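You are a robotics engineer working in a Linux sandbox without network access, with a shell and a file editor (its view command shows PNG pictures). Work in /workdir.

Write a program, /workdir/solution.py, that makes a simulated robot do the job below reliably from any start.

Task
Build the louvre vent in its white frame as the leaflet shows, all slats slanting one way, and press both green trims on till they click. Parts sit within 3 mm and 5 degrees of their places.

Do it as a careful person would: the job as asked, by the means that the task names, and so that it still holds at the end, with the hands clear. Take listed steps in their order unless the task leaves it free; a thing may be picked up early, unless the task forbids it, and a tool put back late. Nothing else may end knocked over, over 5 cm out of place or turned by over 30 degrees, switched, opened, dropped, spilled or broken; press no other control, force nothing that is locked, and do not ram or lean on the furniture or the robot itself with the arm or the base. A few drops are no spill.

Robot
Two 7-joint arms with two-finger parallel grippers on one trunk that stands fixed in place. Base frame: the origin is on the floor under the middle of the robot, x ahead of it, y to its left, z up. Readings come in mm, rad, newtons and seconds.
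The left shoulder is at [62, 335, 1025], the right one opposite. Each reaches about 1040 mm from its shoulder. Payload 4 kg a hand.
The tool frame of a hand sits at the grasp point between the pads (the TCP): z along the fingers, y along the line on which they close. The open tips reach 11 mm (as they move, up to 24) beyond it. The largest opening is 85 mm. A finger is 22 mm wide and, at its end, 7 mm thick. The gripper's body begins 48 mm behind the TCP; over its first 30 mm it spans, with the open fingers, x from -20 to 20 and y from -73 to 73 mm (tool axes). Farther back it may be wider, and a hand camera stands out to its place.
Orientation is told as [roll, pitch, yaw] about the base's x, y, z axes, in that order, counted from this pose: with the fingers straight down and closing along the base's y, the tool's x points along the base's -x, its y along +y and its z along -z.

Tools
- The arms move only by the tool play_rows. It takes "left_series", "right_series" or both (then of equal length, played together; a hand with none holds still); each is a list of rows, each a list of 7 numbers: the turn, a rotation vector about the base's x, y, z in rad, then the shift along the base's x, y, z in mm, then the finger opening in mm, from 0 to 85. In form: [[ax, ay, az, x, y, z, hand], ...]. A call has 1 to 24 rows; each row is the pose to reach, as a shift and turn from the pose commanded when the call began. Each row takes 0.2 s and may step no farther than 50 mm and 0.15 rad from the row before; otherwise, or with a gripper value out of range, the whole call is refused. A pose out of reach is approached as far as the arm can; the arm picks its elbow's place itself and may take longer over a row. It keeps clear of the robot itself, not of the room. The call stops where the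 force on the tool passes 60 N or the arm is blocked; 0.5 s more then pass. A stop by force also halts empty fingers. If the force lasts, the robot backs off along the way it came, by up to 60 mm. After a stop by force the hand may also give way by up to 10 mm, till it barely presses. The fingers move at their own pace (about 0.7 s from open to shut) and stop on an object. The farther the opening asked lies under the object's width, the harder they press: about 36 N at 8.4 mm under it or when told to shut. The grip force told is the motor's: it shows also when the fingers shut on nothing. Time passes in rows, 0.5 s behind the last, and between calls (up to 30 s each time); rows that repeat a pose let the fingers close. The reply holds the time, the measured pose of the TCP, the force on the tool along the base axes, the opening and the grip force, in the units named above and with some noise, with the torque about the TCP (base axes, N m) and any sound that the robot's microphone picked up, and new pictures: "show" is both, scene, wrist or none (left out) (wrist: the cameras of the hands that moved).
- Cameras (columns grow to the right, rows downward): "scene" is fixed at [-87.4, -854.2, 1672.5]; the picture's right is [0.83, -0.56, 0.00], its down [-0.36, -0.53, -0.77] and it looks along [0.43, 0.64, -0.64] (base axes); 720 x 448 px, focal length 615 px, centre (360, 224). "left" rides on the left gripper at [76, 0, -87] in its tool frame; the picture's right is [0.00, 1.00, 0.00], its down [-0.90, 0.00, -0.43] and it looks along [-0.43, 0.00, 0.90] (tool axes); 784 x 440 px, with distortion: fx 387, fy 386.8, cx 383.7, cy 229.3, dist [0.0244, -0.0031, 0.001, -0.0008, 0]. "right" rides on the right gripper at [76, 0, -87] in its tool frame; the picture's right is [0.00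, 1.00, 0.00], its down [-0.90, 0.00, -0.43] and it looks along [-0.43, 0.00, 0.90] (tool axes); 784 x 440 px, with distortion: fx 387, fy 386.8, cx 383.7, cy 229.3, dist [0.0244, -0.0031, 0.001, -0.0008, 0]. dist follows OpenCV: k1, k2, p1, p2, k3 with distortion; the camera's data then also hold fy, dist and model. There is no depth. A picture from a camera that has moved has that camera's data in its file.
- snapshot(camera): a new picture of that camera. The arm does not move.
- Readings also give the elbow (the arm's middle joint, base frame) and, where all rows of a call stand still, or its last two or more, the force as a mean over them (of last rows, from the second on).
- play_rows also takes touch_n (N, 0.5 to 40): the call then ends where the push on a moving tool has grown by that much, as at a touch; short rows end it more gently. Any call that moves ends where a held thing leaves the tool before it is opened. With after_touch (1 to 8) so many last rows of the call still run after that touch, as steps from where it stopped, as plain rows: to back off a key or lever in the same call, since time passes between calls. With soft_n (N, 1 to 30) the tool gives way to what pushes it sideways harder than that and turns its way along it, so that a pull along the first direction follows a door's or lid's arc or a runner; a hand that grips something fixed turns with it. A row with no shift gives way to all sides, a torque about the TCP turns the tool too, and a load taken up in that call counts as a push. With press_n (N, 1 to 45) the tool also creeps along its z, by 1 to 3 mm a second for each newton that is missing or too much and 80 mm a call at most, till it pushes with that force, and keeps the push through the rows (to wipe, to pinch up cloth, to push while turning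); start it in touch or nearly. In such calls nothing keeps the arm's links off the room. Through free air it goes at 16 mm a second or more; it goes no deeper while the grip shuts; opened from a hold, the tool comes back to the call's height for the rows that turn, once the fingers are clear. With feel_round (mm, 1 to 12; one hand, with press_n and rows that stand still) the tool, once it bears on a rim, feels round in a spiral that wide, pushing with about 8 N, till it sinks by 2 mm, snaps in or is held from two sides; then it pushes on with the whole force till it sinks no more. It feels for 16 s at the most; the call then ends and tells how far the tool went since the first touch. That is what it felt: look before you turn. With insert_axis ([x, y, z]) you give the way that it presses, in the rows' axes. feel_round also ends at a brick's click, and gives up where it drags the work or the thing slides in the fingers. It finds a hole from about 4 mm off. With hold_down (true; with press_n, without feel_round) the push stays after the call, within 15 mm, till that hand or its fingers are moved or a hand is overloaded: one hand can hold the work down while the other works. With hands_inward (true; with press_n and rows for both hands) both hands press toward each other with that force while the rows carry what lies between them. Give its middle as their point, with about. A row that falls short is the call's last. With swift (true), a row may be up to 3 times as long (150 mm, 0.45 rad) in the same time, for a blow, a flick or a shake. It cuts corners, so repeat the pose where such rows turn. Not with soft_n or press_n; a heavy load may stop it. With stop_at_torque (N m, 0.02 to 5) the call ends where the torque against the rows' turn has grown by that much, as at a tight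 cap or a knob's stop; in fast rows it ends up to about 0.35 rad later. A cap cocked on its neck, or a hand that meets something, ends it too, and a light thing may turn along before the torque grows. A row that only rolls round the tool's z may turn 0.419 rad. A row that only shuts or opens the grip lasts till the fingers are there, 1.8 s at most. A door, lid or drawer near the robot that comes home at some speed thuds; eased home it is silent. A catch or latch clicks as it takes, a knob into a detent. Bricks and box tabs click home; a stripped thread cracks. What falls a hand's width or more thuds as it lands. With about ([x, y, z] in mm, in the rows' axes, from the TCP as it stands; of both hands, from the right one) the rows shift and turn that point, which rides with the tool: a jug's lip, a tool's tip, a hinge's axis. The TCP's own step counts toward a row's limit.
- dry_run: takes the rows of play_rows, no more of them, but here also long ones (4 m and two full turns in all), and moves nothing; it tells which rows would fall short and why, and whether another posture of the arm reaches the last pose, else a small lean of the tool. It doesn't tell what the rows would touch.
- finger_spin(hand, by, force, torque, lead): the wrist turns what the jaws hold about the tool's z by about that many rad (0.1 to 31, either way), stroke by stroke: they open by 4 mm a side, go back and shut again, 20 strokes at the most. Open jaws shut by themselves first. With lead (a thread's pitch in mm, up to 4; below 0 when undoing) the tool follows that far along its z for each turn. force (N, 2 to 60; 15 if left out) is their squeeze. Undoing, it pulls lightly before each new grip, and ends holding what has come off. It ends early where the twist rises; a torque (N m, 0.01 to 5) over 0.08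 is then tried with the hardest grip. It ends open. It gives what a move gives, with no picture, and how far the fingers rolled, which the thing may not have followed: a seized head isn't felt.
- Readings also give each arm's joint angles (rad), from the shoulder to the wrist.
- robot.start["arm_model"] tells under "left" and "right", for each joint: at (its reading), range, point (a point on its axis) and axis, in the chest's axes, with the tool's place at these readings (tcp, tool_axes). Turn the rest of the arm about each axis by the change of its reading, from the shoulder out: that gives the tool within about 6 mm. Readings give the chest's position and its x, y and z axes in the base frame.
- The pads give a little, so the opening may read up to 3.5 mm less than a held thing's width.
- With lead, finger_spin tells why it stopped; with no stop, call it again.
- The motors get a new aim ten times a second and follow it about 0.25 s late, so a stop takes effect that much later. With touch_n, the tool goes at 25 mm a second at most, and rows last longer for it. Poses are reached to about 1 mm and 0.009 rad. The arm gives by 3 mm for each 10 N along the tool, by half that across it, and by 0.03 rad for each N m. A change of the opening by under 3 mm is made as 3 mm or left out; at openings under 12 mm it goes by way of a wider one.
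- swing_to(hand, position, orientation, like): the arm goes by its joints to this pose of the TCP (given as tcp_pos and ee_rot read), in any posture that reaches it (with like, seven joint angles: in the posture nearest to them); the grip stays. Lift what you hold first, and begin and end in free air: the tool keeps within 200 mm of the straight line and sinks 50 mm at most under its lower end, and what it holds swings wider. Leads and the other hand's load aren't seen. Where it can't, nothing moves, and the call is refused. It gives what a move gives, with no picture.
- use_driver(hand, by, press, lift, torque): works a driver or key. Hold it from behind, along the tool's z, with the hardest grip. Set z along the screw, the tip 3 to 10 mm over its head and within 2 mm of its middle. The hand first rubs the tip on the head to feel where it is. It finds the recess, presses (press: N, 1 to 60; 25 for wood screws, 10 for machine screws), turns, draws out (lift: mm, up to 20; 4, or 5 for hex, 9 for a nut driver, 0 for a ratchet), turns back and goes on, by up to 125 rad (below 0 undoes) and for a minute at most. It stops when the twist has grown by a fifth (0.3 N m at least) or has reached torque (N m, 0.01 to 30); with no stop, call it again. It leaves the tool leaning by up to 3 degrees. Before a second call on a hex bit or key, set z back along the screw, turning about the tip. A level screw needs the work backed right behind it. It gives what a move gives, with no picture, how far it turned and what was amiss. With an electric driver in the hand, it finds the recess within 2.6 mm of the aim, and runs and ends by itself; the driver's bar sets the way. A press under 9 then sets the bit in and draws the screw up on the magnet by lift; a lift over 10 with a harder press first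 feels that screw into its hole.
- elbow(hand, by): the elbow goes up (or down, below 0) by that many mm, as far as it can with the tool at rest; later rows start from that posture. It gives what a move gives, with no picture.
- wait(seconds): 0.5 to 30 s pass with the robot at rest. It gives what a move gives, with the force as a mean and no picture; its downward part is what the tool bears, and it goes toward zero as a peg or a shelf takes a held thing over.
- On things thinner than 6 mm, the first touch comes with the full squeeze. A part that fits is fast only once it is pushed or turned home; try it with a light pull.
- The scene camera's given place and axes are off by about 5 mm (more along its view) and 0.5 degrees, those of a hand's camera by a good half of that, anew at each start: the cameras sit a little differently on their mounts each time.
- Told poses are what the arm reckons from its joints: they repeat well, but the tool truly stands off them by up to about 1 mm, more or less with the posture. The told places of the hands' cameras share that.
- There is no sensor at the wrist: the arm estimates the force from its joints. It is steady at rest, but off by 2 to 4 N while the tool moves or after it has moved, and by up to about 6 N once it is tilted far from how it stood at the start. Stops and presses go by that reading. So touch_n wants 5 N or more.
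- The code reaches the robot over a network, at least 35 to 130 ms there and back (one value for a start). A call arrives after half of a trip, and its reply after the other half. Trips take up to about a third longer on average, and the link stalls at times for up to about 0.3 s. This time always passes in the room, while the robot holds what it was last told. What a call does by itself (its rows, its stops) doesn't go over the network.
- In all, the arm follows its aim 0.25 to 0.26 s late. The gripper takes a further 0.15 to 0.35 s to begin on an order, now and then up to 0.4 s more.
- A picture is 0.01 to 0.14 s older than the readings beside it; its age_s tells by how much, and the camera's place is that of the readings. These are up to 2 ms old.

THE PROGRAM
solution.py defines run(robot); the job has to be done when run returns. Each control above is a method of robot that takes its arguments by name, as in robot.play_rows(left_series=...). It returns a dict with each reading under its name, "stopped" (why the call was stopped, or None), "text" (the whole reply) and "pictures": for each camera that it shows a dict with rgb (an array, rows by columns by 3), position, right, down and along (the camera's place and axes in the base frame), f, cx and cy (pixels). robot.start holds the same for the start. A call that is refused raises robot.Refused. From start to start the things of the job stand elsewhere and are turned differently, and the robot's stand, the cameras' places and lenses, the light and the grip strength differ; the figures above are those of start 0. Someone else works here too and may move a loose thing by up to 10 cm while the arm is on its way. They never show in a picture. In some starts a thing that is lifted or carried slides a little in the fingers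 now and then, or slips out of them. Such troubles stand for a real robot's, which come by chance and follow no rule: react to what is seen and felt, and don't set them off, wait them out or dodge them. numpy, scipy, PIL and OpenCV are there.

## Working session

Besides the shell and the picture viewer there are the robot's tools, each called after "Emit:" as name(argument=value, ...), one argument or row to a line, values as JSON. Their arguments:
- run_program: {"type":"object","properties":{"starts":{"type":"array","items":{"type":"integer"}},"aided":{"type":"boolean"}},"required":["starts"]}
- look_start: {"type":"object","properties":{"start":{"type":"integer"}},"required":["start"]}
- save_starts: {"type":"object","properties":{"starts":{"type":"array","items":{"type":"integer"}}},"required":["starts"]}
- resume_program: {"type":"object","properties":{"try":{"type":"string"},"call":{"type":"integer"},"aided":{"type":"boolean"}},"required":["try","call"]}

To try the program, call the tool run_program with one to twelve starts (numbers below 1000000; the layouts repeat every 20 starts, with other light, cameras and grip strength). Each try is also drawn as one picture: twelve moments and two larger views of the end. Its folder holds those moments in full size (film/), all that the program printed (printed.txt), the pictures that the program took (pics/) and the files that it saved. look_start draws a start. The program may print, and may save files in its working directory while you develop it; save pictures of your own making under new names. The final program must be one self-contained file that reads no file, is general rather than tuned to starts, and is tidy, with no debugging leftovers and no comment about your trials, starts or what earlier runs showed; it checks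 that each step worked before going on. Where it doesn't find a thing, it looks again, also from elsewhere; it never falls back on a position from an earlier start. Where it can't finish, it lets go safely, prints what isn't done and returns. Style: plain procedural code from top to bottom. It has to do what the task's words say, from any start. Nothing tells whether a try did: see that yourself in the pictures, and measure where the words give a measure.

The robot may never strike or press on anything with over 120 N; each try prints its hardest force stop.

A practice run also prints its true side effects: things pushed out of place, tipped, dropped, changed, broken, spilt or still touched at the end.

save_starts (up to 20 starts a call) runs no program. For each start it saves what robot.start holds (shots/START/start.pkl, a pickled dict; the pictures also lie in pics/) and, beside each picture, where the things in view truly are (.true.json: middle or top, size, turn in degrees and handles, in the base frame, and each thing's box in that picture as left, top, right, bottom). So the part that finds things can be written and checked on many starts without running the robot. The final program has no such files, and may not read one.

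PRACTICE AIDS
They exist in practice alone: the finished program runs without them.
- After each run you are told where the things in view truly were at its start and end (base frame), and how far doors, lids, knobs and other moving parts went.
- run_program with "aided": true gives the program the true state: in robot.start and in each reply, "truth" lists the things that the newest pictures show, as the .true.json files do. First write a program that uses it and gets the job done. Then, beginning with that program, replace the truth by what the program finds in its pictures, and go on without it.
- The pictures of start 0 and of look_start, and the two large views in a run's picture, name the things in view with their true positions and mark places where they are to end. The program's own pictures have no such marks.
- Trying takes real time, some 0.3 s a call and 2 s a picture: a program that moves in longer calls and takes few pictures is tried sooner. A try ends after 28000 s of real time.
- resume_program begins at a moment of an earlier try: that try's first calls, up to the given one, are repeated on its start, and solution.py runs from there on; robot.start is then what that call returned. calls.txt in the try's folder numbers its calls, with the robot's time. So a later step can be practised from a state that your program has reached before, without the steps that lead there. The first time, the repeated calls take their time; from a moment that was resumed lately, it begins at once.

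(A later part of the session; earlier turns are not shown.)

```bash
cd /workdir; for s in 2 9 13 10 12; do echo "== $s"; grep -n "LOST\|FOUND\|not found\|CLOSE\|SHORT\|lay down\|in giver\|plan.*None" runs/020_start$s/log.txt | cut -c1-170; done; dev/lg 020_start11 "STEP screen" | head -90
```

```text
== 2
130:[117 229]   LOST slat [-123.66 -302.24   92.13   -0.01   -0.16    0.11]
138:[128 245]   FOUND slat 0.77 [-125.35 -296.15    7.71   -0.32   -0.46   -0.21] up [ 0.01 -0.01  1.  ]
189:[182 345]   LOST slat [ -55.04 -302.09   80.82    0.     -0.27    0.02]
197:[193 362]   FOUND slat 0.79 [ -57.49 -301.39    7.58   -0.14   -0.02   -0.18] up [ 0. -0.  1.]
== 9
== 13
== 10
160:[118 241]    CLOSE arms 40.60 hands 35.08
161:[118 241]   SHORT right [ 2.47 -0.85  8.09 -0.   -0.89  0.23]
162:[119 242]    CLOSE arms 34.48 hands 31.87
163:[119 242]   SHORT right [ 2.11 -0.6   7.79  0.21  0.2  -0.14]
164:[120 243]    CLOSE arms 32.95 hands 30.87
165:[120 243]   SHORT right [ 1.79 -0.73  7.38  0.48  0.49 -0.19]
167:[121 244]    CLOSE arms 31.53 hands 30.08
170:[122 246]    CLOSE arms 41.88 hands 32.81
171:[123 248]   lay down [-160.   60.    0.    0.    0.   -0.]
189:[140 281]   FOUND holder 0.68 [-159.55   64.11   -0.3     0.28    0.71    0.11] up [-0.01  0.    1.  ]
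== 12
[10 36] STEP screen
[10 36]   plan screen loose 0 (np.float64(2.4), 'left', 0, array([  0.  ,   0.  ,   0.  ,  12.  ,  15.  ,  12.5 , 172.13]))
[13 55]   near look screen loose 0 0.95 [-0.12  0.4   0.06  0.   -0.02 -0.04]
[16 59]   still there 0.25 0.18 [-0.13  0.   -0.09  0.03 -0.01 -0.18]
[25 75]     bred [1.21 1.21 1.21 1.21 1.2  1.18]
[25 75]     fallen screen 0.98 0.00 0.99 0 [-35.49 337.87   1.31  -0.14  -0.05  81.94]
[25 75]     fallen screen 0.98 0.00 0.99 0 [-35.49 337.87   1.33  -0.14  -0.05  81.94]
[25 75]   FOUND screen 0.98 [-35.49 337.87   1.31  -0.14  -0.05  81.94] up [-0. -0.  1.]
[33 101]     bred [1.22 1.22 1.22 1.21 1.21 1.2 ]
[33 101]     fallen screen 0.98 0.00 0.99 0 [-35.48 337.7    1.15  -0.22   0.18  81.91]
[33 101]   FOUND screen 0.98 [-35.48 337.7    1.15  -0.22   0.18  81.91] up [-0. -0.  1.]
[33 101]   plan screen loose 0 (np.float64(2.6), 'left', 0, array([  0.  ,   0.  ,   0.  ,  12.  ,  15.  ,  12.5 , 171.87]))
[36 121]   near look screen loose 0 0.94 [-0.    0.58 -0.04 -0.04 -0.06 -0.03]
[39 125]   still there 0.90 0.86 [ 0.13 -0.   -0.24 -0.16 -0.04 -0.  ]
[40 127]   at grip [ 0.12  0.12  0.14 -0.09 -0.09 -0.17] [1.8, -0.2, 2.7]
[41 128]   still there 0.83 0.64 [ 0.02  0.    0.09 -0.15 -0.15 -0.03]
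[42 129]   gap 12.00 33.90 [-1.9, 0.2, 2.4]
[42 129]   way out [np.int64(0), np.int64(5), np.int64(10), np.int64(15), np.int64(20), np.int64(25)]
[44 135]    reply play_rows ['left hand out of reach, approached as far as the arm can: row 15 (row 15: joint 1 at its end (1 is at the shoulder); sho
[44 135]   SHORT left [-47.21  16.43   0.14   0.12   0.04 -14.18]
[45 136]    reply play_rows ['left hand out of reach, approached as far as the arm can: row 1 (row 1: joint 1 at its end (1 is at the shoulder); short
[45 136]   SHORT left [-47.2   16.58   0.34   0.12   0.04 -13.78]
[46 137]    reply play_rows ['left hand out of reach, approached as far as the arm can: row 1 (row 1: joint 1 at its end (1 is at the shoulder); short
[46 137]   SHORT left [-46.83  15.19  10.95   0.16   0.16 -13.26]
[47 137]    reply play_rows ['left hand out of reach, approached as far as the arm can: row 1 (row 1: joint 1 at its end (1 is at the shoulder); short
[47 137]   SHORT left [-46.45  13.41  11.54   0.16   0.16 -12.75]
[48 138]    reply play_rows ['left hand out of reach, approached as far as the arm can: row 1 (row 1: joint 1 at its end (1 is at the shoulder); short
[48 138]   SHORT left [-46.49  13.48  10.77   0.53   0.48 -12.29]
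[49 139]    reply play_rows ['left hand out of reach, approached as far as the arm can: row 1 (row 1: joint 1 at its end (1 is at the shoulder); short
[49 139]   SHORT left [-46.93  11.54  11.05   0.53   0.48 -11.71]
[52 143]   held screen 0.70 0.91 0.79 [-0.06 -0.33  0.29  0.1  -0.37  0.06] [-0.27  0.17  0.14  0.05 -0.19 -0.05] [0.18 0.49 0.32]
[53 144]    reply play_rows ['left hand out of reach, approached as far as the arm can: row 1 (row 1: joint 1 at its end (1 is at the shoulder); short
[53 144]   SHORT left [-45.51   8.97  47.16  -0.03   0.72 -11.26]
[54 145]    reply play_rows ['left hand out of reach, approached as far as the arm can: row 2 (row 2: joint 1 at its end (1 is at the shoulder); short
[54 145]   SHORT left [-45.06   7.31  44.51   0.24   0.91  -9.94]
[55 146]    reply play_rows ['left hand out of reach, approached as far as the arm can: row 2 (row 2: joint 1 at its end (1 is at the shoulder); short
[55 146]   SHORT left [-44.11   5.95  42.87   0.23   1.02  -9.42]
[56 147]    reply play_rows ['left hand out of reach, approached as far as the arm can: row 1 (row 1: joint 1 at its end (1 is at the shoulder); short
[56 147]   SHORT left [-43.57   4.62  41.1    0.24   0.95  -8.85]
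[56 147]   before [ -1.59 -43.7   77.57   0.87   0.21  -8.86] [-0.1, 1.1, 1.1]
[57 148]    reply play_rows ['left hand out of reach, approached as far as the arm can: row 4 (row 4: joint 1 at its end (1 is at the shoulder); short
[57 148]   SHORT left [-40.75   3.41  72.6    0.63   1.25  -7.58]
[58 149]    reply play_rows ['left hand out of reach, approached as far as the arm can: row 3 (row 3: joint 1 at its end (1 is at the shoulder); short
[58 149]   SHORT left [-39.91   0.89  69.26   0.81   1.14  -6.84]
[59 150]    reply play_rows ['left hand out of reach, approached as far as the arm can: row 2 (row 2: joint 1 at its end (1 is at the shoulder); short
[59 150]   SHORT left [-40.17   0.31  67.08   0.77   0.9   -6.44]
[60 152]    reply play_rows ['left hand out of reach, approached as far as the arm can: row 3 (row 3: joint 1 at its end (1 is at the shoulder); short
[60 152]   SHORT left [-39.63  -1.3   63.46   0.81   1.34  -5.57]
[60 152]   after [ -4.04 -39.82  60.79   1.29   0.78  -5.59] [0.0, -2.2, 4.9]
[61 152]    reply play_rows ['left hand out of reach, approached as far as the arm can: row 1 (row 1: joint 1 at its end (1 is at the shoulder); short
[61 152]   SHORT left [-41.21   0.66 -13.7    0.75   1.34  -5.57]
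[63 154]   held screen 0.70 0.48 0.66 [-0.15 -0.35  0.57 -0.1  -0.08  0.13] [-0.09 -0.28  0.1  -0.11 -0.04  0.07] [0.14 0.63 0.38]
[63 154]   held screen 2.50 0.81 0.79 [-0.18 -0.18  0.67 -3.94  0.17 -0.04] [-0.05 -0.16  0.02 -0.09  0.03 -0.06] [0.12 0.69 0.3 ]
[64 156]    reply play_rows ['left hand out of reach, approached as far as the arm can: row 2 (row 2: joint 1 at its end (1 is at the shoulder); short
[64 156]   SHORT left [-35.42  -0.56  22.99   1.43  -2.23  -4.93]
[65 157]    reply play_rows ['left hand out of reach, approached as far as the arm can: row 2 (row 2: joint 1 at its end (1 is at the shoulder); short
[65 157]   SHORT left [-33.62  -2.28  20.64   1.4   -1.84  -4.01]
[66 158]    reply play_rows ['left hand out of reach, approached as far as the arm can: row 2 (row 2: joint 1 at its end (1 is at the shoulder); short
[66 158]   SHORT left [-32.72  -2.27  19.6    1.76  -1.83  -3.61]
[67 158]    reply play_rows ['left hand out of reach, approached as far as the arm can: row 1 (row 1: joint 1 at its end (1 is at the shoulder); short
[67 158]   SHORT left [-31.99  -3.48  19.     1.66  -1.55  -3.21]
[67 158]   before [ -5.53 -33.24  54.83  -1.55   1.87  -3.1 ] [0.1, -0.4, 4.9]
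[68 160]    reply play_rows ['left hand out of reach, approached as far as the arm can: row 4 (row 4: joint 1 at its end (1 is at the shoulder); short
[68 160]   SHORT left [-25.13  -2.81  47.33   1.15  -0.48  -2.56]
[69 161]    reply play_rows ['left hand out of reach, approached as far as the arm can: row 3 (row 3: joint 1 at its end (1 is at the shoulder); short
[69 161]   SHORT left [-25.86  -3.57  45.5    1.54  -1.17  -2.11]
[70 162]    reply play_rows ['left hand out of reach, approached as far as the arm can: row 3 (row 3: joint 1 at its end (1 is at the shoulder); short
[70 162]   SHORT left [-24.65  -5.58  41.28   1.47  -0.78  -1.14]
[71 163]    reply play_rows ['left hand out of reach, approached as far as the arm can: row 3 (row 3: joint 1 at its end (1 is at the shoulder); short
[71 163]   SHORT left [-24.43  -5.68  37.78   1.37  -0.78  -1.02]
[71 163]   after [ -5.99 -26.68  34.55  -0.78   1.43  -0.93] [-0.9, -0.2, 3.6]
[72 164]    reply play_rows ['left hand out of reach, approached as far as the arm can: row 1 (row 1: joint 1 at its end (1 is at the shoulder); short
[72 164]   SHORT left [-26.67  -4.03 -38.2    1.11  -0.16  -0.5 ]
[73 165]    reply play_rows ['left hand out of reach, approached as far as the arm can: row 1 (row 1: joint 1 at its end (1 is at the shoulder); short
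[73 165]   SHORT left [-28.47  -5.37 -36.49   1.     0.3   -0.38]
[74 166]    reply play_rows ['left hand out of reach, approached as far as the arm can: row 1 (row 1: joint 1 at its end (1 is at the shoulder); short
[74 166]   SHORT left [-27.36  -6.07 -33.94   0.98   0.35   0.13]
[75 167]    reply play_rows ['left hand out of reach, approached as far as the arm can: row 2 (row 2: joint 1 at its end (1 is at the shoulder); short
[75 167]   SHORT left [-25.44  -4.75 -29.25   1.03   0.36   0.02]
[77 168]   held screen 0.70 0.21 0.50 [-0.03  0.52 -0.36 -0.29 -0.04 -0.06] [ 0.02  0.03 -0.03 -0.07  0.02  0.  ] [0.15 0.69 0.45]
[77 168]   held screen 2.50 0.54 0.67 [-0.01  2.7  -1.31 -8.35  0.03 -0.02] [-0.1  -1.22 -0.12 -0.91 -0.03  0.02] [0.12 0.91 0.43]
[77 168]   held screen 7 0.82 0.86 [ -0.08  13.65  -3.82 -12.07   0.05   0.02] [-0.07  0.12  0.05  0.01 -0.02  0.01] [0.11 0.47 0.3 ]
[78 171]   before [ 0.69  0.04 37.78 -0.22  0.14 -0.18] [0.5, 0.4, 1.2]
[79 173]    reply play_rows ["stopped in row 7 (left hand): TOUCH"]
[79 173]   after [-0.86  0.18 19.72  0.63  0.14 -0.07] [1.5, 0.2, 3.2]
[82 177]   held screen 0.70 0.26 0.64 [-0.08 -0.46  0.62 -0.08 -0.26  0.06] [-0.09 -0.41 -0.04 -0.14 -0.01  0.02] [0.14 0.64 0.58]
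[82 177]   held screen 2.50 0.45 0.67 [-0.18 -8.56  0.7  -4.11  0.02  0.07] [-0.23 -0.83 -0.35 -0.25 -0.    0.04] [0.14 0.99 0.62]
[82 177]   held screen 7 0.79 1.00 [ -0.03 -17.26  -0.78  -8.05  -0.06   0.04] [-0.29  0.07  0.16  0.01 -0.02 -0.05] [0.12 0.49 0.53]
[83 180]   before [-0.13 -0.62 36.27  0.1   0.02 -0.05] [0.3, -0.4, -1.9]
[84 183]    reply play_rows ["stopped in row 10 (left hand): TOUCH"]
```

```bash
cd /workdir && cat > t.py <<'E'
from dev.off import *
s=L('shots/0/start.pkl')
for h in ('left','right'):
    m=s['arm_model'][h]
    print(h, m.keys() if hasattr(m,'keys') else type(m))
    for j in m['joints'] if 'joints' in m else m: print('  ',j)
    print({k:v for k,v in m.items() if k!='joints'})
for p in sorted(glob.glob('runs/020_start11/v*.pkl'))[:40]:
    v=L(p); r=v['read']; h=v['hand']
    print(v['id'],v['call'],h,np.array(r[h+'_joint angles']),np.array(r[h+'_elbow']),np.array(r[h+'_tcp_pos']),np.degrees(r[h+'_ee_rot']))
E
python3 t.py; grep -m2 "joint 1" runs/020_start11/log.txt; grep -c . runs/020_start11/log.txt;  grep "STEP\|lay down\|FOUND\|not found\|plan \|LOST" runs/020_start11/log.txt | cut -c1-150
```

```text
left dict_keys(['at', 'range', 'point', 'axis', 'slides', 'tcp', 'tool_axes'])
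   at
   range
   point
   axis
   slides
   tcp
   tool_axes
{'at': [0.34715, 0.43145, -0.35762, 1.39225, 0.15062, 1.3439, 2.43334], 'range': [[-3.05433, 3.05433], [-2.19911, 2.19911], [-3.05433, 3.05433], [0.03491, 2.53073], [-3.05433, 3.05433], [-2.04204, 2.04204], [-3.05433, 3.05433]], 'point': [[60.0, 330.0, -128.4], [61.8, 335.1, 0.0], [146.7, 311.1, 191.1], [225.5, 276.3, 383.1], [375.8, 139.2, 337.3], [454.1, 71.9, 313.6], [454.1, 71.6, 146.1]], 'axis': [[0.0, 0.0, -1.0], [0.3402, 0.9404, 0.0], [0.3933, -0.1423, 0.9084], [0.6177, 0.7727, -0.1464], [0.7401, -0.634, -0.2242], [0.6506, 0.7594, -0.0002], [0.0005, -0.0006, -1.0]], 'slides': [False, False, False, False, False, False, False], 'tcp': [454.2, 71.6, 4.1], 'tool_axes': [[-1.0, 0.0, -0.0005], [0.0, 1.0, -0.0006], [0.0005, -0.0006, -1.0]]}
right dict_keys(['at', 'range', 'point', 'axis', 'slides', 'tcp', 'tool_axes'])
   at
   range
   point
   axis
   slides
   tcp
   tool_axes
{'at': [0.3721, 0.53896, 0.95609, 1.33745, -0.43563, 1.48039, -2.58955], 'range': [[-3.05433, 3.05433], [-2.19911, 2.19911], [-3.05433, 3.05433], [0.03491, 2.53073], [-3.05433, 3.05433], [-2.04204, 2.04204], [-3.05433, 3.05433]], 'point': [[60.0, -330.0, -128.4], [62.0, -335.0, 0.0], [164.9, -301.7, 180.6], [268.3, -257.4, 358.4], [447.9, -361.2, 337.1], [537.8, -416.3, 327.6], [538.1, -416.1, 160.2]], 'axis': [[0.0, 0.0, 1.0], [-0.3636, 0.9316, 0.0], [-0.4781, -0.1866, -0.8582], [0.4435, 0.7922, -0.4193], [-0.8481, 0.5222, 0.0895], [0.5244, 0.8515, 0.001], [-0.0013, -0.0005, 1.0]], 'slides': [False, False, False, False, False, False, False], 'tcp': [538.3, -416.0, 18.1], 'tool_axes': [[-1.0, -0.0001, -0.0013], [-0.0001, 1.0, 0.0005], [0.0013, 0.0005, -1.0]]}
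1 3 left [-0.08  0.38  0.07  1.4  -0.03  1.36 -1.4 ] [ 216.  349. 1415.] [ 520.1  389.7 1039.8] [  0.    -0.17 -90.3 ]
2 4 right [ 0.72  0.62  1.32  1.44 -0.59  1.54 -1.  ] [ 254.  -174.8 1364.9] [ 520.  -340.  1039.9] [ 0.17 -0.11 90.01]
3 6 left [ 0.35  0.54 -0.01  1.38  0.01  1.22 -1.94] [ 264.9  261.  1386. ] [537.9 149.9 968.6] [  0.     0.29 -89.84]
4 9 right [ 1.04  0.82  1.25  1.36 -0.77  1.48 -1.41] [ 226.   -66.  1307.2] [ 538.2 -110.3  968.5] [-0.4   0.11 90.01]
5 13 left [-0.24  0.5  -0.31  1.88  0.21  0.79 -0.05] [ 253.   384.2 1395. ] [472.9 336.2 864.8] [  0.11   0.   172.52]
6 16 left [-0.19  0.66 -0.26  1.86  0.26  0.65 -0.09] [ 310.   382.9 1358.8] [497.6 332.8 801.8] [  0.11   0.17 172.  ]
7 19 left [-0.15  0.58  0.12  1.25 -0.13  1.5  -1.3 ] [ 288.2  371.  1376. ] [534.7 414.1 992.7] [ -9.11  -5.9  -88.98]
8 21 left [ 0.3   0.58  0.16  1.26  0.2   1.51 -1.74] [ 280.9  266.  1377. ] [ 536.2  310.8 1004.9] [ -9.11  17.7  -92.7 ]
9 23 left [ 0.56  0.05  0.15  2.1   0.54  0.89 -2.35] [  81.1  323.  1444.8] [416.5 310.6 994.4] [ 19.82  16.9  -84.  ]
10 25 left [ 0.15  0.04  0.6   2.11 -0.37  0.78 -0.87] [  83.   332.9 1445. ] [420.8 413.8 982.6] [ 18.79  -5.5  -91.79]
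11 27 left [ 0.07  0.59  0.61  1.3  -0.43  1.4  -1.01] [ 296.9  321.1 1372. ] [569.  439.  995.1] [  0.92  -6.02 -90.18]
12 29 left [ 0.6   0.59  0.75  1.35 -0.08  1.31 -1.5 ] [ 259.8  200.8 1371.8] [ 568.4  335.8 1008.3] [  0.92  17.99 -89.78]
13 31 left [ 1.52  0.14  1.32  2.26  0.61  0.51 -2.37] [  74.   264.1 1440.1] [451.8 335.4 976.5] [ 30.19  15.87 -81.02]
14 33 left [ 1.44 -0.53  1.57  2.2   0.65  0.52 -1.79] [  45.2  536.8 1391.2] [458.4 438.8 965.5] [ 29.11  -5.1  -92.65]
15 36 left [ 2.36 -1.05  1.78  1.66  1.06  1.34 -0.62] [ 325.1  575.9 1240. ] [548.2 361.4 865.5] [  0.17   0.29 172.  ]
16 39 left [ 2.42 -1.16  1.88  1.62  1.15  1.27 -0.63] [ 356.9  571.9 1199.1] [571.7 358.2 802.4] [  0.23   0.11 172.  ]
17 41 left [ 2.43 -1.21  1.92  1.64  1.2   1.22 -0.66] [ 366.   574.1 1181.1] [572.2 357.7 770. ] [  0.23   0.11 172.  ]
18 51 left [ 3.06 -1.32  1.58  1.18  1.34  1.65 -2.48] [ 466.1  351.2 1134. ] [606.1  68.2 857.5] [   0.52   -0.4  -101.76]
19 52 right [ 0.65  0.85  1.08  1.31 -0.97  1.5  -1.15] [ 320. -142. 1297.] [ 607.7 -179.8  939.4] [  0.11 -14.09  89.9 ]
20 62 left [ 3.06 -1.36  1.59  1.2   1.38  1.6  -2.6 ] [ 470.  350. 1118.] [610.7  61.1 832.7] [  1.32  -1.03 -95.63]
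21 63 right [ 0.65  0.85  1.08  1.3  -0.97  1.5  -1.15] [ 321.  -141.8 1297.2] [ 607.7 -179.9  939.4] [  0.23 -14.09  89.9 ]
22 76 left [ 3.06 -1.41  1.57  1.2   1.41  1.56 -2.7 ] [ 473.9  350.9 1097.9] [612.6  45.6 815.8] [  0.8   -4.07 -89.78]
23 77 right [ 0.65  0.85  1.08  1.3  -0.97  1.5  -1.15] [ 321.  -141.8 1297.2] [ 607.8 -179.9  939.4] [  0.23 -14.09  89.9 ]
24 81 left [ 2.93 -1.42  1.48  1.29  1.32  1.46 -2.67] [ 468.1  405.1 1095.9] [607.7  43.2 846.2] [  0.17 -15.7  -90.18]
25 82 right [ 0.65  0.85  1.08  1.3  -0.97  1.5  -1.15] [ 321.  -141.8 1297.2] [ 607.8 -179.8  939.4] [  0.23 -14.09  89.9 ]
26 85 left [ 2.86 -1.58  1.49  1.39  1.41  1.27 -2.66] [ 468.   435.1 1027. ] [607.5  30.  773.8] [  0.17 -23.78 -90.13]
27 86 right [ 0.65  0.85  1.08  1.3  -0.97  1.5  -1.15] [ 321.  -141.8 1297.2] [ 607.7 -179.8  939.4] [  0.23 -14.09  89.9 ]
28 89 left [ 2.83 -1.51  1.45  1.4   1.34  1.33 -2.64] [ 462.   450.1 1057.1] [607.3  49.5 819.3] [  0.17 -23.78 -90.13]
29 90 right [ 0.65  0.85  1.08  1.3  -0.97  1.5  -1.15] [ 321.  -141.8 1297.2] [ 607.7 -179.8  939.4] [  0.23 -14.09  89.9 ]
30 95 left [ 2.89 -1.4   1.26  1.74  1.36  1.67 -0.11] [ 463.1  423.8 1103.9] [477.5  70.7 887.1] [-0.23  9.8  98.09]
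31 98 left [ 2.96 -1.48  1.36  1.73  1.47  1.59 -0.13] [ 473.   397.1 1068. ] [481.9  36.2 829.8] [ 0.    9.97 98.09]
32 100 left [ 2.97 -1.54  1.4   1.74  1.53  1.56 -0.14] [ 476.  393. 1046.] [483.1  30.1 798.1] [ 0.    9.97 98.09]
33 112 left [ 3.06 -1.29  1.59  1.07  1.22  1.52  0.52] [ 462.   348.9 1148. ] [630.   28.3 886.4] [-0.17 10.49 92.19]
34 113 right [ 0.59  0.9   1.04  1.17 -0.98  1.54 -1.2 ] [ 342.1 -153.  1281.9] [ 635.5 -179.7  939.4] [  0.23 -13.87  90.07]
35 124 left [ 3.06 -1.33  1.64  1.04  1.24  1.46  0.56] [ 466.   350.9 1133. ] [651.4  33.5 856.6] [-0.8  11.17 93.11]
36 125 right [ 0.59  0.9   1.04  1.17 -0.98  1.54 -1.2 ] [ 342.1 -153.  1281.9] [ 635.5 -179.7  939.3] [  0.23 -13.87  90.07]
37 133 left [ 3.06 -1.36  1.65  1.02  1.25  1.44  0.57] [ 469.9  349.  1117.9] [657.5  33.5 834.6] [-0.23 11.29 93.62]
38 134 right [ 0.59  0.9   1.04  1.17 -0.98  1.54 -1.2 ] [ 342.1 -153.  1281.9] [ 635.3 -179.7  939.4] [  0.23 -13.87  90.07]
39 141 left [ 3.06 -1.39  1.57  1.01  1.31  1.49  0.58] [ 471.9  351.1 1107.3] [661.3  35.6 840.9] [-0.29 11.92 93.11]
40 142 right [ 0.59  0.9   1.04  1.17 -0.98  1.54 -1.2 ] [ 342.1 -153.  1281.9] [ 635.4 -179.6  939.4] [  0.23 -13.87  90.07]
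[44 135]    reply play_rows ['left hand out of reach, approached as far as the arm can: row 15 (row 15: joint 1 at its end (1 is at the shoulder); short by 8.0 mm and 0.035 rad)']
[45 136]    reply play_rows ['left hand out of reach, approached as far as the arm can: row 1 (row 1: joint 1 at its end (1 is at the shoulder); short by 6.0 mm and 0.035 rad)']
1509
[10 36] STEP screen
[10 36]   plan screen loose 0 (np.float64(2.4), 'left', 0, array([  0.  ,   0.  ,   0.  ,  12.  ,  15.  ,  12.5 , 172.13]))
[25 75]   FOUND screen 0.98 [-35.49 337.87   1.31  -0.14  -0.05  81.94] up [-0. -0.  1.]
[33 101]   FOUND screen 0.98 [-35.48 337.7    1.15  -0.22   0.18  81.91] up [-0. -0.  1.]
[33 101]   plan screen loose 0 (np.float64(2.6), 'left', 0, array([  0.  ,   0.  ,   0.  ,  12.  ,  15.  ,  12.5 , 171.87]))
[90 190] STEP holder far
[90 190]   plan holder loose 0 (np.float64(4.8), 'left', 0, array([  0.  , -10.  ,   0.  ,  12.  ,  42.71,   9.5 ,  97.94]))
[151 270]   lay down [-130.    0.    0.    0.    0.    0.]
[171 304]   FOUND holder 0.79 [-128.56   -0.12   -0.07    0.04   -0.06   -1.41] up [0. 0. 1.]
[171 304]   plan holder loose 0 (np.float64(3.6), 'left', 0, array([  0.  , -10.  ,   0.  ,  12.  ,  42.65,   9.5 , 268.54]))
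[224 412]   lay down [-130.    0.    0.    0.    0.    0.]
[239 436]   FOUND holder 0.82 [-130.85   -2.05    0.05    0.08   -0.24   -0.1 ] up [0. 0. 1.]
[239 436]   plan holder loose 0 (np.float64(4.2), 'left', 0, array([  0.  , -10.  ,   0.  ,  12.  ,  42.71,   9.5 , 269.84]))
[291 526]   lay down [-130.    0.    0.    0.    0.    0.]
[309 553]   FOUND holder 0.82 [-130.11   -0.41   -0.01    0.07   -0.22    0.23] up [0. 0. 1.]
[309 553]   plan holder loose 0 (np.float64(4.8), 'left', 0, array([  0.  , -10.  ,   0.  ,  12.  ,  42.66,   9.5 , -89.83]))
[359 640]   lay down [-130.    0.    0.    0.    0.    0.]
[379 669]   FOUND holder 0.77 [-130.17   -0.26    0.1    -0.04   -0.09   -0.37] up [ 0. -0.  1.]
[379 669]   plan holder loose 0 (np.float64(4.4), 'left', 0, array([  0.  , -10.  ,   0.  ,  12.  ,  42.81,   9.5 , 269.58]))
[432 759]   lay down [-130.    0.    0.    0.    0.    0.]
[450 786]   FOUND holder 0.82 [-129.89   -1.24   -0.01    0.08   -0.21   -0.6 ] up [0. 0. 1.]
[450 786]   plan holder loose 0 (np.float64(5.1), 'left', 0, array([  0.  , -10.  ,   0.  ,  12.  ,  42.67,   9.5 , 269.34]))
[504 890]   lay down [-130.    0.    0.    0.    0.    0.]
[519 913]   FOUND holder 0.83 [-129.73   -1.23    0.01    0.11   -0.23   -0.15] up [0. 0. 1.]
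[519 913]   plan holder loose 0 (np.float64(6.3), 'right', 0, array([-50.  ,  10.  ,   0.  ,  12.  ,  42.57,   9.5 ,  89.83]))
[547 984] STEP holder near
[547 984]   plan holder loose 1 (np.float64(2.0), 'left', 0, array([  0.  ,   0.  ,   0.  ,  12.  ,  43.91,   9.5 , 263.66]))
[568 1013]   FOUND holder 0.85 [-203.06   19.94    0.25    0.09   -0.15   -6.3 ] up [0. 0. 1.]
[568 1013]   plan holder loose 0 (np.float64(2.0), 'left', 0, array([  0.  ,   0.  ,   0.  ,  12.  ,  44.18,   9.5 , 263.65]))
[587 1068]   FOUND holder 0.84 [-203.07   19.97    0.34    0.08   -0.09   -6.31] up [0. 0. 1.]
[587 1068]   plan holder loose 0 (np.float64(2.7), 'left', 0, array([  0.  ,   0.  ,   0.  ,  12.  ,  44.29,   9.5 , 263.65]))
[606 1123]   FOUND holder 0.85 [-203.07   19.89    0.22    0.05   -0.13   -6.31] up [0. 0. 1.]
[606 1123]   plan holder loose 0 (np.float64(3.0), 'left', 0, array([  0.  ,   0.  ,   0.  ,  12.  ,  44.17,   9.5 , 263.65]))
[625 1181]   FOUND holder 0.84 [-203.07   20.02    0.4     0.09   -0.11   -6.32] up [0. 0. 1.]
[625 1181]   plan holder loose 0 (np.float64(3.3), 'left', 0, array([ 16.67,   0.  ,   0.  ,  12.  ,  44.38,   9.5 , 263.64]))
[690 1285]   lay down [-190.   20.    0.    0.    0.  180.]
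[708 1323]   FOUND holder 0.72 [-189.49   17.2     0.77   -0.06    0.02 -179.96] up [ 0. -0.  1.]
[708 1323]   plan holder loose 0 (np.float64(4.7), 'left', 0, array([33.33,  0.  ,  0.  , 12.  , 44.74,  9.5 , 90.  ]))
[730 1378]   FOUND holder 0.60 [-189.43   17.15    0.68   -0.03    0.   -179.94] up [ 0. -0.  1.]
[730 1378]   plan holder loose 0 (np.float64(3.2), 'left', 0, array([ 0.  ,  0.  ,  0.  , 12.  , 44.67,  9.5 , 90.02]))
[805 1497]   lay down [-190.   20.    0.    0.    0.  180.]
[830 1542]   FOUND holder 0.82 [-181.9    22.37    0.51   -0.35    0.14 -179.4 ] up [ 0. -0.  1.]
[830 1542]   plan holder loose 0 (np.float64(4.8), 'left', 0, array([-16.67,   0.  ,   0.  ,  12.  ,  44.44,   9.5 ,  90.55]))
[915 1672]   lay down [-190.   20.    0.    0.    0.  180.]
```

```bash
cd /workdir && sed -n 145,200p runs/020_start10/log.txt | grep -v "anchor\|refine" | cut -c1-330; sed -n 100,200p runs/020_start2/log.txt | grep -v "anchor\|refine" | cut -c1-150
```

```text
[109 225]    reply play_rows ["stopped in row 4 (right hand): TOUCH"]
[109 225]   after [-0.44 -0.42 31.71 -0.26  0.05 -0.09] [-0.4, -0.8, -2.3]
[112 228]   held holder 0.70 0.67 0.20 [ 0.04 -0.3   0.25  0.04  0.07 -0.06] [ 0.18 -0.21 -0.3   0.13  0.18  0.08] [0.18 0.73 0.49]
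[112 228]   held holder 2.50 0.72 0.64 [ 0.04 -1.14 -1.47  1.42  0.16 -0.03] [ 0.15 -0.02 -0.08  0.07  0.22  0.07] [0.17 0.68 0.44]
[112 228]   held holder 7 0.72 0.65 [ 0.05 -0.38 -1.05  1.43  0.1  -0.04] [ 0.2  -0.16 -0.14  0.1   0.27  0.06] [0.17 0.66 0.43]
[113 232]   before [ 0.77 -0.16 36.92 -0.17 -0.38 -0.18] [0.3, 0.1, -1.7]
[114 234]    reply play_rows ["stopped in row 7 (right hand): TOUCH"]
[114 234]   after [ 0.46 -2.09 20.2  -0.11  0.01 -0.22] [-0.1, -1.9, -0.2]
[117 238]   held holder 0.70 0.37 0.12 [-0.11 -0.2   1.01  0.17 -0.09  0.16] [-0.14 -0.02  0.25  0.04 -0.08  0.04] [0.21 0.78 0.49]
[117 238]   held holder 2.50 0.74 0.68 [ 0.05  4.88  0.87  5.71  0.07 -0.01] [ 0.26 -0.29  0.05  0.07  0.21  0.1 ] [0.18 0.67 0.38]
[117 238]   held holder 7 0.76 0.68 [ 0.06  5.07  1.02  5.78  0.06 -0.01] [ 0.26 -0.29 -0.04  0.04  0.22  0.09] [0.18 0.67 0.38]
[118 241]    CLOSE arms 40.60 hands 35.08
[118 241]   SHORT right [ 2.47 -0.85  8.09 -0.   -0.89  0.23]
[119 242]    CLOSE arms 34.48 hands 31.87
[119 242]   SHORT right [ 2.11 -0.6   7.79  0.21  0.2  -0.14]
[120 243]    CLOSE arms 32.95 hands 30.87
[120 243]   SHORT right [ 1.79 -0.73  7.38  0.48  0.49 -0.19]
[120 243]   before [ 1.13  0.31 44.65 -0.49 -0.51 -0.02] [-6.4, -5.7, 39.1]
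[121 244]    CLOSE arms 31.53 hands 30.08
[121 244]    reply play_rows ["stopped in row 4 (right hand): TOUCH"]
[121 244]   after [ 2.1   0.18 43.79 -0.72 -0.57  0.05] [1.3, -0.3, -1.3]
[122 246]    CLOSE arms 41.88 hands 32.81
[123 248]   lay down [-160.   60.    0.    0.    0.   -0.]
[140 281]     bred [0.96 0.95 0.95 0.94 0.93 0.91]
[140 281]     fallen holder 0.67 0.55 0.98 0 [-159.54   64.05   -0.38    0.26    0.68    0.12]
[140 281]     fallen holder 0.55 0.34 0.98 0 [-159.66   64.24   -0.39   -1.23    0.4  -179.88]
[140 281]     fallen holder 0.50 0.34 0.99 0 [-159.04   63.97   43.61    0.17 -179.18   -0.44]
[140 281]     fallen holder 0.42 0.11 0.98 12 [-159.12   83.87   43.49 -179.84   -0.27    1.51]
[140 281]     fallen holder 0.68 0.51 0.98 0 [-151.99   64.18    0.2     0.26   -9.4     0.13]
[140 281]     fallen holder 0.60 0.06 0.97 0 [-151.24   57.1     0.03   16.25    0.34 -179.13]
[140 281]     fallen holder 0.55 0.26 0.99 0 [-159.23   63.97   42.67   -0.21  168.99    0.25]
[140 281]     fallen holder 0.54 0.23 0.98 13 [-159.3    83.4    42.29 -178.89   -0.27  -17.32]
[140 281]     fallen holder 0.68 0.56 0.98 0 [-159.55   64.11   -0.3     0.28    0.71    0.11]
[140 281]     fallen holder 0.56 0.04 0.98 0 [-159.62   57.36   -0.26   -1.28    0.57 -179.86]
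[140 281]     fallen holder 0.43 0.22 0.99 0 [-158.5    64.16   45.09   -0.23 -178.83   -1.62]
[140 281]     fallen holder 0.34 0.07 0.96 12 [-156.36   93.27   50.61 -178.97    0.3     2.4 ]
[140 281]   FOUND holder 0.68 [-159.55   64.11   -0.3     0.28    0.71    0.11] up [-0.01  0.    1.  ]
[140 281]   plan holder loose 0 (np.float64(3.2), 'left', 0, array([ 0.  ,  0.  ,  0.  , 12.  , 43.41,  9.5 , 90.13]))
[143 313]   near look holder loose 0 0.94 [-0.67 -0.54  0.15 -0.1  -0.    0.03]
[146 318]   still there 0.93 0.97 [ 0.29  0.18  0.23 -0.02  0.04 -0.02]
[147 320]   at grip [ 0.14  0.67  0.05 -0.1   0.07 -0.04] [0.2, -0.2, 2.1]
[148 320]   still there 0.83 0.97 [-0.18  0.35  0.42 -0.1  -0.04  0.  ]
[149 322]   gap 12.00 43.70 [0.2, -0.3, 2.8]
[149 322]   way out [np.int64(0), np.int64(5), np.int64(10), np.int64(15), np.int64(363), np.int64(25)]
[83 170] cpu 22.84 real 148.17
[83 170] STEP slat 1
[83 170]   plan slat loose 0 (np.float64(1.9), 'right', 0, array([ 0.  ,  0.  ,  0.  , 12.  , 40.  , 16.  , 89.99]))
[88 181]   near look slat loose 0 0.84 [ 2.03 -0.25 -0.3  -0.02 -0.04  0.03]
[91 185]   still there 0.85 0.97 [ 0.03  0.    0.04 -0.11  0.01  0.09]
[92 187]   at grip [ 0.12  0.42  0.37  0.03 -0.12  0.33] [-0.4, 0.2, 1.3]
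[93 188]   still there 0.91 0.97 [-0.42  0.01  0.16 -0.07  0.16  0.01]
[94 189]   gap 2.80 30.60 [-0.4, 0.3, 1.3]
[94 189]   way out [np.int64(0), np.int64(5), np.int64(396), np.int64(393), np.int64(26), np.int64(25)]
[100 203]   held slat 0.70 0.87 0.76 [ 0.03 -0.54 -2.55  0.1   0.07  0.04] [-0.07 -0.14 -0.12  0.04  0.01 -0.01] [0.26 0.21 0.11]
[101 204]   before [-0.92 -0.4  31.18 -0.06 -0.25  0.09] [0.9, 0.7, 0.7]
[102 206]   after [ 1.22 -0.63  0.12 -0.1  -0.36  0.13] [2.4, -1.2, 4.3]
[103 207]   seated slat 0.78 [-0.04 -0.46  0.83  0.09 -0.03  0.02] [0.29 0.34 0.13]
[106 211]   seated slat 0.64 [-0.04  0.14  0.6   0.05 -0.04 -0.01] [0.3  0.46 0.13]
[106 211] cpu 24.52 real 187.30
[106 211] STEP slat 2
[106 211]   plan slat loose 1 (np.float64(2.0), 'right', 0, array([ 0.  ,  0.  ,  0.  , 12.  , 40.  , 16.  , 89.99]))
[110 219]   near look slat loose 1 0.85 [ 2.18  0.14 -0.6  -0.02 -0.06 -0.01]
[113 223]   still there 0.89 0.93 [-0.56 -0.19 -0.   -0.03  0.13  0.09]
[114 225]   at grip [-0.09  0.28  0.23  0.13 -0.13  0.07] [0.5, 0.0, -0.1]
[115 225]   still there 0.89 0.96 [ 0.   -0.35  0.04 -0.04  0.07 -0.  ]
[116 227]   gap 2.80 30.80 [-0.2, 0.5, -0.5]
[116 227]   way out [np.int64(0), np.int64(5), np.int64(413), np.int64(348), np.int64(30), np.int64(25)]
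[117 229]    reply play_rows ['stopped in row 6 (right hand): the held thing left the tool; the commanded pose is now the measured one']
[117 229]   LOST slat [-123.66 -302.24   92.13   -0.01   -0.16    0.11]
[128 245]     bred [0.69 0.69 0.68 0.68 0.67 0.66]
[128 245]     fallen slat 0.77 0.00 0.95 21 [-125.35 -296.15    7.71   -0.32   -0.46   -0.21]
[128 245]   FOUND slat 0.77 [-125.35 -296.15    7.71   -0.32   -0.46   -0.21] up [ 0.01 -0.01  1.  ]
[128 245]   plan slat loose 0 (np.float64(2.0), 'right', 0, array([ 0.  ,  0.  ,  0.  , 12.  , 39.52, 16.  , 89.76]))
[131 260]   near look slat loose 0 0.82 [2.28 0.34 0.06 0.02 0.07 0.09]
[134 264]   still there 0.87 0.95 [-0.46 -0.44  0.05  0.12  0.02  0.11]
[135 265]   at grip [ 0.49  0.01  0.39  0.01 -0.25  0.18] [-0.4, 0.4, 0.7]
[136 266]   still there 0.87 0.95 [-0.05 -0.38  0.13  0.06  0.27  0.01]
[137 268]   gap 2.80 30.80 [-0.4, 0.3, 1.0]
[137 268]   way out [np.int64(0), np.int64(5), np.int64(361), np.int64(380), np.int64(42), np.int64(25)]
[143 281]   held slat 0.70 0.83 0.66 [-0.   -0.99  1.09  0.06  0.01  0.07] [-0.04 -0.13  0.07  0.02 -0.   -0.  ] [0.25 0.19 0.12]
[143 281]   held slat 2.50 0.84 0.81 [-0.01 -1.04  1.59  0.39  0.01  0.06] [-0.06 -0.06  0.03  0.03 -0.   -0.  ] [0.25 0.19 0.11]
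[144 282]   before [-0.81 -0.12 31.14 -0.04  0.18 -0.21] [0.0, 1.2, -0.5]
[145 285]    reply play_rows ["stopped in row 9 (right hand): TOUCH"]
[145 285]   after [-0.14 -0.47  1.22 -0.    0.12 -0.03] [1.0, -0.9, 2.1]
[146 286]   seated slat 0.71 [-0.03 -0.33  0.83  0.07 -0.05  0.01] [0.3  0.34 0.16]
[149 290]   seated slat 0.77 [-0.02 -0.28  0.47  0.07 -0.04  0.01] [0.3  0.49 0.13]
[149 290] cpu 36.14 real 267.59
[149 290] STEP slat 3
[149 290]   plan slat loose 2 (np.float64(2.0), 'right', 0, array([ 0.  ,  0.  ,  0.  , 12.  , 40.  , 16.  , 89.99]))
[153 298]   near look slat loose 2 0.88 [ 1.94 -0.07 -0.52 -0.02 -0.05  0.02]
[156 302]   still there 0.87 0.94 [-0.4   0.04  0.24 -0.    0.23  0.08]
[157 304]   at grip [ 0.49 -0.1   0.17  0.14 -0.12 -0.03] [-0.7, 1.1, 2.6]
[158 304]   still there 0.90 0.94 [ 0.18 -0.09  0.11 -0.04  0.26 -0.05]
[159 306]   gap 2.80 30.80 [-0.7, 1.4, 2.7]
[159 306]   way out [np.int64(0), np.int64(5), np.int64(445), np.int64(462), np.int64(22), np.int64(25)]
[165 319]   held slat 0.70 0.86 0.84 [ 0.   -0.88  1.62  0.14  0.02  0.06] [-0.06 -0.09  0.11  0.04  0.    0.  ] [0.25 0.18 0.11]
[166 320]   before [-0.31  0.17 31.22 -0.1   0.03 -0.26] [0.6, 1.1, 0.5]
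[167 323]    reply play_rows ["stopped in row 9 (right hand): TOUCH"]
[167 323]   after [ 0.33 -0.26  0.58 -0.03  0.03 -0.16] [1.6, -0.7, 2.2]
[168 324]   seated slat 0.81 [-0.03 -0.02  0.83  0.02 -0.05  0.  ] [0.29 0.32 0.15]
[171 327]   seated slat 0.74 [-0.02 -0.26  0.37  0.1  -0.05  0.01] [0.3  0.37 0.14]
[171 327] cpu 37.82 real 304.73
[171 327] STEP slat 4
[171 327]   plan slat loose 3 (np.float64(2.1), 'right', 0, array([ 0.  ,  0.  ,  0.  , 12.  , 40.  , 16.  , 89.99]))
[175 335]   near look slat loose 3 0.85 [ 1.85 -0.04 -0.33 -0.01 -0.06  0.  ]
[178 339]   still there 0.88 0.93 [ 0.02  0.07  0.26  0.01 -0.03  0.07]
[179 341]   at grip [-0.09  0.23  0.02  0.01 -0.11  0.17] [-0.7, -0.5, 0.6]
[180 342]   still there 0.91 0.91 [-0.12 -0.02  0.13 -0.08  0.17  0.04]
[181 344]   gap 2.80 30.50 [-0.7, -0.3, 0.6]
[181 344]   way out [np.int64(0), np.int64(5), np.int64(339), np.int64(406), np.int64(20), np.int64(25)]
[182 345]    reply play_rows ['stopped in row 5 (right hand): the held thing left the tool; the commanded pose is now the measured one']
[182 345]   LOST slat [ -55.04 -302.09   80.82    0.     -0.27    0.02]
[193 362]     bred [0.67 0.67 0.67 0.67 0.66 0.65]
[193 362]     fallen slat 0.79 0.00 0.97 0 [ -57.49 -301.39    7.58   -0.14   -0.02   -0.18]
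[193 362]   FOUND slat 0.79 [ -57.49 -301.39    7.58   -0.14   -0.02   -0.18] up [ 0. -0.  1.]
[193 362]   plan slat loose 0 (np.float64(2.1), 'right', 0, array([ 0.  ,  0.  ,  0.  , 12.  , 39.05, 16.  , 89.79]))
[196 378]   near look slat loose 0 0.81 [ 2.32 -0.24 -0.03 -0.   -0.03  0.18]
```

```bash
cd /workdir && dev/lg 020_start10 "STEP holder far" "refine" | head -60; ls runs/020_start10/f*
```

```text
[33 86] STEP holder far
[33 86]   plan holder loose 0 (np.float64(3.4), 'right', 0, array([ 0.  , 10.  ,  0.  , 12.  , 37.66,  9.5 , 89.29]))
[38 98]   near look holder loose 0 0.94 [-0.23 -1.1   0.8   0.04 -0.01 -0.1 ]
[41 102]   still there 0.96 0.97 [ 0.25 -0.41 -0.13 -0.09  0.03 -0.01]
[42 104]   at grip [-0.14 -0.18  0.22  0.05 -0.11 -0.13] [-0.8, 1.0, -1.3]
[43 105]   still there 0.90 0.97 [-0.02  0.07 -0.35 -0.06 -0.03 -0.06]
[44 107]   gap 12.00 43.70 [-0.7, 1.3, -1.1]
[44 107]   way out [np.int64(0), np.int64(5), np.int64(372), np.int64(4020), np.int64(20), np.int64(25)]
[50 117]     anchor 17 0.96 [ 0.17 -0.07  0.52  0.01  0.11 -0.04] [0.2  0.77 0.4  0.14 0.17 0.09]
[50 117]     anchor 18 0.81 [-0.27  0.11  0.1   0.02 -0.03  0.08] [0.19 0.26 0.36 0.09 0.14 0.06]
[50 117]   held holder 0.70 0.85 0.65 [ 0.03  0.19 -0.52 -0.04  0.05 -0.03] [ 0.03  0.11 -0.21 -0.05  0.07  0.  ] [0.17 0.53 0.35]
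[50 117]   held holder 2.50 0.89 0.65 [ 0.02  0.42 -0.7   0.06  0.05 -0.03] [ 0.03 -0.04 -0.12 -0.07  0.06  0.  ] [0.17 0.54 0.36]
[50 117]   held holder 7 0.89 0.65 [ 0.02  0.44 -0.71  0.07  0.05 -0.04] [ 0.04 -0.02 -0.11 -0.07  0.06  0.01] [0.17 0.54 0.36]
[51 120]   before [-0.2  -0.42 36.27 -0.17 -0.11 -0.25] [-1.0, 0.8, -2.1]
[52 123]   after [ 0.45  0.01 -0.51  0.05 -0.05 -0.24] [0.0, 0.5, 0.1]
[53 124]     anchor 19 0.91 [-0.08 -0.    0.57  0.01  0.06 -0.07] [0.12 0.8  0.37 0.13 0.18 0.08]
[54 125]     anchor 20 0.84 [-0.18  0.41  0.26  0.04 -0.05  0.1 ] [0.16 0.29 0.42 0.13 0.15 0.06]
[54 125]   seated holder 0.31 [ 0.53  0.51 -0.73  0.12  0.07 -0.07] [0.32 0.2  0.15]
[57 129]     anchor 21 1.00 [ 0.05 -0.16  0.58 -0.01  0.08 -0.01] [0.21 0.73 0.38 0.15 0.17 0.11]
[57 129]     anchor 22 0.82 [-0.4   0.17  0.07  0.03 -0.02  0.08] [0.19 0.26 0.36 0.09 0.14 0.06]
[57 129]   held holder 0.70 0.88 0.65 [ 0.03  0.09  0.53  0.08 -0.01 -0.02] [ 0.05  0.01 -0.04 -0.1   0.01  0.01] [0.17 0.51 0.37]
[57 129]   held holder 2.50 0.89 0.65 [ 0.03  0.02  0.6   0.07 -0.01 -0.02] [ 0.05  0.05 -0.06 -0.12  0.02  0.01] [0.17 0.53 0.38]
[57 129]   held holder 7 0.89 0.65 [ 0.03  0.01  0.61  0.06 -0.01 -0.01] [ 0.05  0.05 -0.06 -0.12  0.02  0.02] [0.17 0.53 0.38]
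[58 133]   before [ 0.46  0.11 36.9   0.27  0.09 -0.2 ] [0.0, 1.7, -1.2]
[59 135]    reply play_rows ["stopped in row 8 (right hand): TOUCH"]
[59 135]   after [ 0.76  0.62 16.05  0.96 -0.19 -0.26] [0.2, 0.2, 0.9]
[62 138]     anchor 23 1.00 [ 0.01 -0.1   0.49 -0.    0.07  0.05] [0.2  0.73 0.38 0.14 0.17 0.11]
[62 138]     anchor 24 0.85 [-0.38  0.18  0.04  0.02 -0.02  0.11] [0.19 0.26 0.35 0.09 0.14 0.06]
[62 138]   held holder 0.70 0.58 0.04 [ 0.04 -0.13  1.45  0.23 -0.07 -0.12] [ 0.39  0.19 -0.24  0.13  0.23 -0.22] [0.17 0.73 0.46]
[62 138]   held holder 2.50 0.88 0.51 [ 0.06  3.15  1.26  5.7  -0.03  0.06] [ 0.01 -0.11 -0.09  0.03 -0.06 -0.01] [0.16 0.57 0.37]
[62 138]   held holder 7 0.87 0.53 [ 0.06  3.32  1.14  5.84 -0.04  0.06] [ 0.02 -0.04 -0.13  0.01 -0.05  0.  ] [0.16 0.57 0.35]
[63 142]   before [ 0.35  0.79 36.32  0.11 -0.16  0.12] [-0.6, -0.1, -1.6]
[64 144]    reply play_rows ["stopped in row 8 (right hand): TOUCH"]
[64 144]   after [ 0.86 -0.32 16.43  0.68 -0.16  0.  ] [-1.2, 1.0, 0.7]
[67 148]     anchor 25 1.00 [-0.03 -0.16  0.44 -0.02  0.08  0.02] [0.19 0.67 0.36 0.13 0.16 0.09]
[67 148]     anchor 26 0.84 [-0.34  0.26  0.07  0.02 -0.02  0.12] [0.19 0.26 0.35 0.09 0.14 0.06]
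[67 148]   held holder 0.70 0.51 0.04 [ 0.08 -1.55  0.75  0.43 -0.03 -0.16] [ 0.35 -0.28  0.06  0.12  0.18 -0.16] [0.18 0.64 0.41]
[67 148]   held holder 2.50 0.91 0.59 [ 0.04  3.75  1.17  5.98  0.05 -0.  ] [-0.01 -0.01 -0.18  0.06  0.02 -0.02] [0.16 0.53 0.34]
[67 148]   held holder 7 0.95 0.57 [0.03 4.34 0.83 6.35 0.04 0.  ] [ 0.   -0.07 -0.04 -0.05  0.01 -0.01] [0.16 0.51 0.3 ]
[68 151]   before [-0.32  0.37 36.74  0.26 -0.12 -0.04] [-1.4, 0.5, -1.4]
[69 154]    reply play_rows ["stopped in row 8 (right hand): TOUCH"]
[69 154]   after [ 0.86 -0.44 16.63  0.55 -0.01 -0.16] [-1.0, 1.0, 2.0]
[72 157]     anchor 27 1.00 [-0.21 -0.11  0.32 -0.    0.05  0.04] [0.19 0.72 0.39 0.14 0.17 0.08]
[72 157]     anchor 28 0.85 [-0.35  0.27  0.06  0.01 -0.03  0.13] [0.19 0.26 0.36 0.09 0.14 0.06]
[72 157]   held holder 0.70 0.50 0.10 [ 0.05 -0.91  0.59  0.27 -0.01 -0.13] [ 0.39 -0.18  0.06  0.16  0.13 -0.2 ] [0.18 0.64 0.38]
[72 157]   held holder 2.50 0.82 0.64 [ 0.07  4.36  0.45  6.31 -0.04  0.03] [ 0.   -0.09 -0.14  0.05 -0.06 -0.02] [0.16 0.58 0.31]
[72 157]   held holder 7 0.81 0.64 [ 0.06  4.46  0.37  6.41 -0.05  0.03] [ 0.01 -0.08 -0.1   0.01 -0.06 -0.02] [0.16 0.58 0.3 ]
[73 161]   before [-0.31  0.49 36.21  0.21  0.13 -0.01] [-0.1, 0.4, -1.1]
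[74 163]   after [ 0.68 -0.19 -0.18  0.04 -0.16  0.03] [-1.1, -1.3, 1.7]
[75 164]     anchor 29 0.99 [-0.04  0.    0.54 -0.    0.06  0.01] [0.14 0.8  0.37 0.15 0.18 0.11]
[76 165]     anchor 30 0.85 [-0.18  0.4   0.1   0.04 -0.04  0.12] [0.17 0.29 0.43 0.14 0.15 0.07]
[76 165]   seated holder 0.42 [ 0.4  -0.28 -1.03 -0.2   0.09  0.12] [0.33 0.17 0.21]
[79 170]     anchor 31 0.99 [-0.1  -0.    0.83  0.05  0.09 -0.04] [0.12 0.8  0.38 0.13 0.18 0.07]
[80 171]     anchor 32 0.84 [-0.14  0.45  0.28  0.01 -0.04  0.16] [0.13 0.28 0.35 0.1  0.15 0.05]
[80 171]   seated holder 0.66 [ 0.33  0.58 -0.88  0.15 -0.14  0.12] [0.32 0.13 0.17]
[80 171] cpu 28.68 real 167.18
[80 171] STEP holder near
[80 171]   plan holder loose 1 (np.float64(3.1), 'right', 0, array([  0.  ,   0.  ,   0.  ,  12.  ,  43.81,   9.5 , -89.95]))
[85 184]   near look holder loose 1 0.99 [-0.61 -0.14  0.52 -0.03  0.    0.  ]
[88 188]   still there 0.97 0.97 [-0.15 -0.48  0.2   0.05 -0.01 -0.03]
runs/020_start10/f008.pkl
runs/020_start10/f010.pkl
runs/020_start10/f012.pkl
runs/020_start10/f017.pkl
runs/020_start10/f019.pkl
runs/020_start10/f021.pkl
runs/020_start10/f023.pkl
runs/020_start10/f025.pkl
runs/020_start10/f027.pkl
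runs/020_start10/f029.pkl
runs/020_start10/f031.pkl
runs/020_start10/f036.pkl
runs/020_start10/f038.pkl
runs/020_start10/f040.pkl
runs/020_start10/f042.pkl
runs/020_start10/f044.pkl
runs/020_start10/f046.pkl
runs/020_start10/f053.pkl
runs/020_start10/f055.pkl
runs/020_start10/f057.pkl
runs/020_start10/f059.pkl
runs/020_start10/f064.pkl
runs/020_start10/f066.pkl
runs/020_start10/f067.pkl
runs/020_start10/f071.pkl
runs/020_start10/f073.pkl
runs/020_start10/f074.pkl
runs/020_start10/f078.pkl
runs/020_start10/f080.pkl
runs/020_start10/f081.pkl
runs/020_start10/f085.pkl
runs/020_start10/f087.pkl
runs/020_start10/f088.pkl
runs/020_start10/f092.pkl
runs/020_start10/f094.pkl
runs/020_start10/f095.pkl
runs/020_start10/f099.pkl
runs/020_start10/f101.pkl
runs/020_start10/f102.pkl
runs/020_start10/f106.pkl
runs/020_start10/f108.pkl
runs/020_start10/f109.pkl
runs/020_start10/f113.pkl
runs/020_start10/f115.pkl
runs/020_start10/f116.pkl
runs/020_start10/f120.pkl
runs/020_start10/f122.pkl
runs/020_start10/f124.pkl
runs/020_start10/f129.pkl
runs/020_start10/f131.pkl
runs/020_start10/f133.pkl
runs/020_start10/film.png

runs/020_start10/film:
00_0s.png
01_33s.png
02_79s.png
03_104s.png
04_135s.png
05_174s.png
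06_228s.png
07_310s.png
08_384s.png
09_474s.png
10_624s.png
11_770s.png
```

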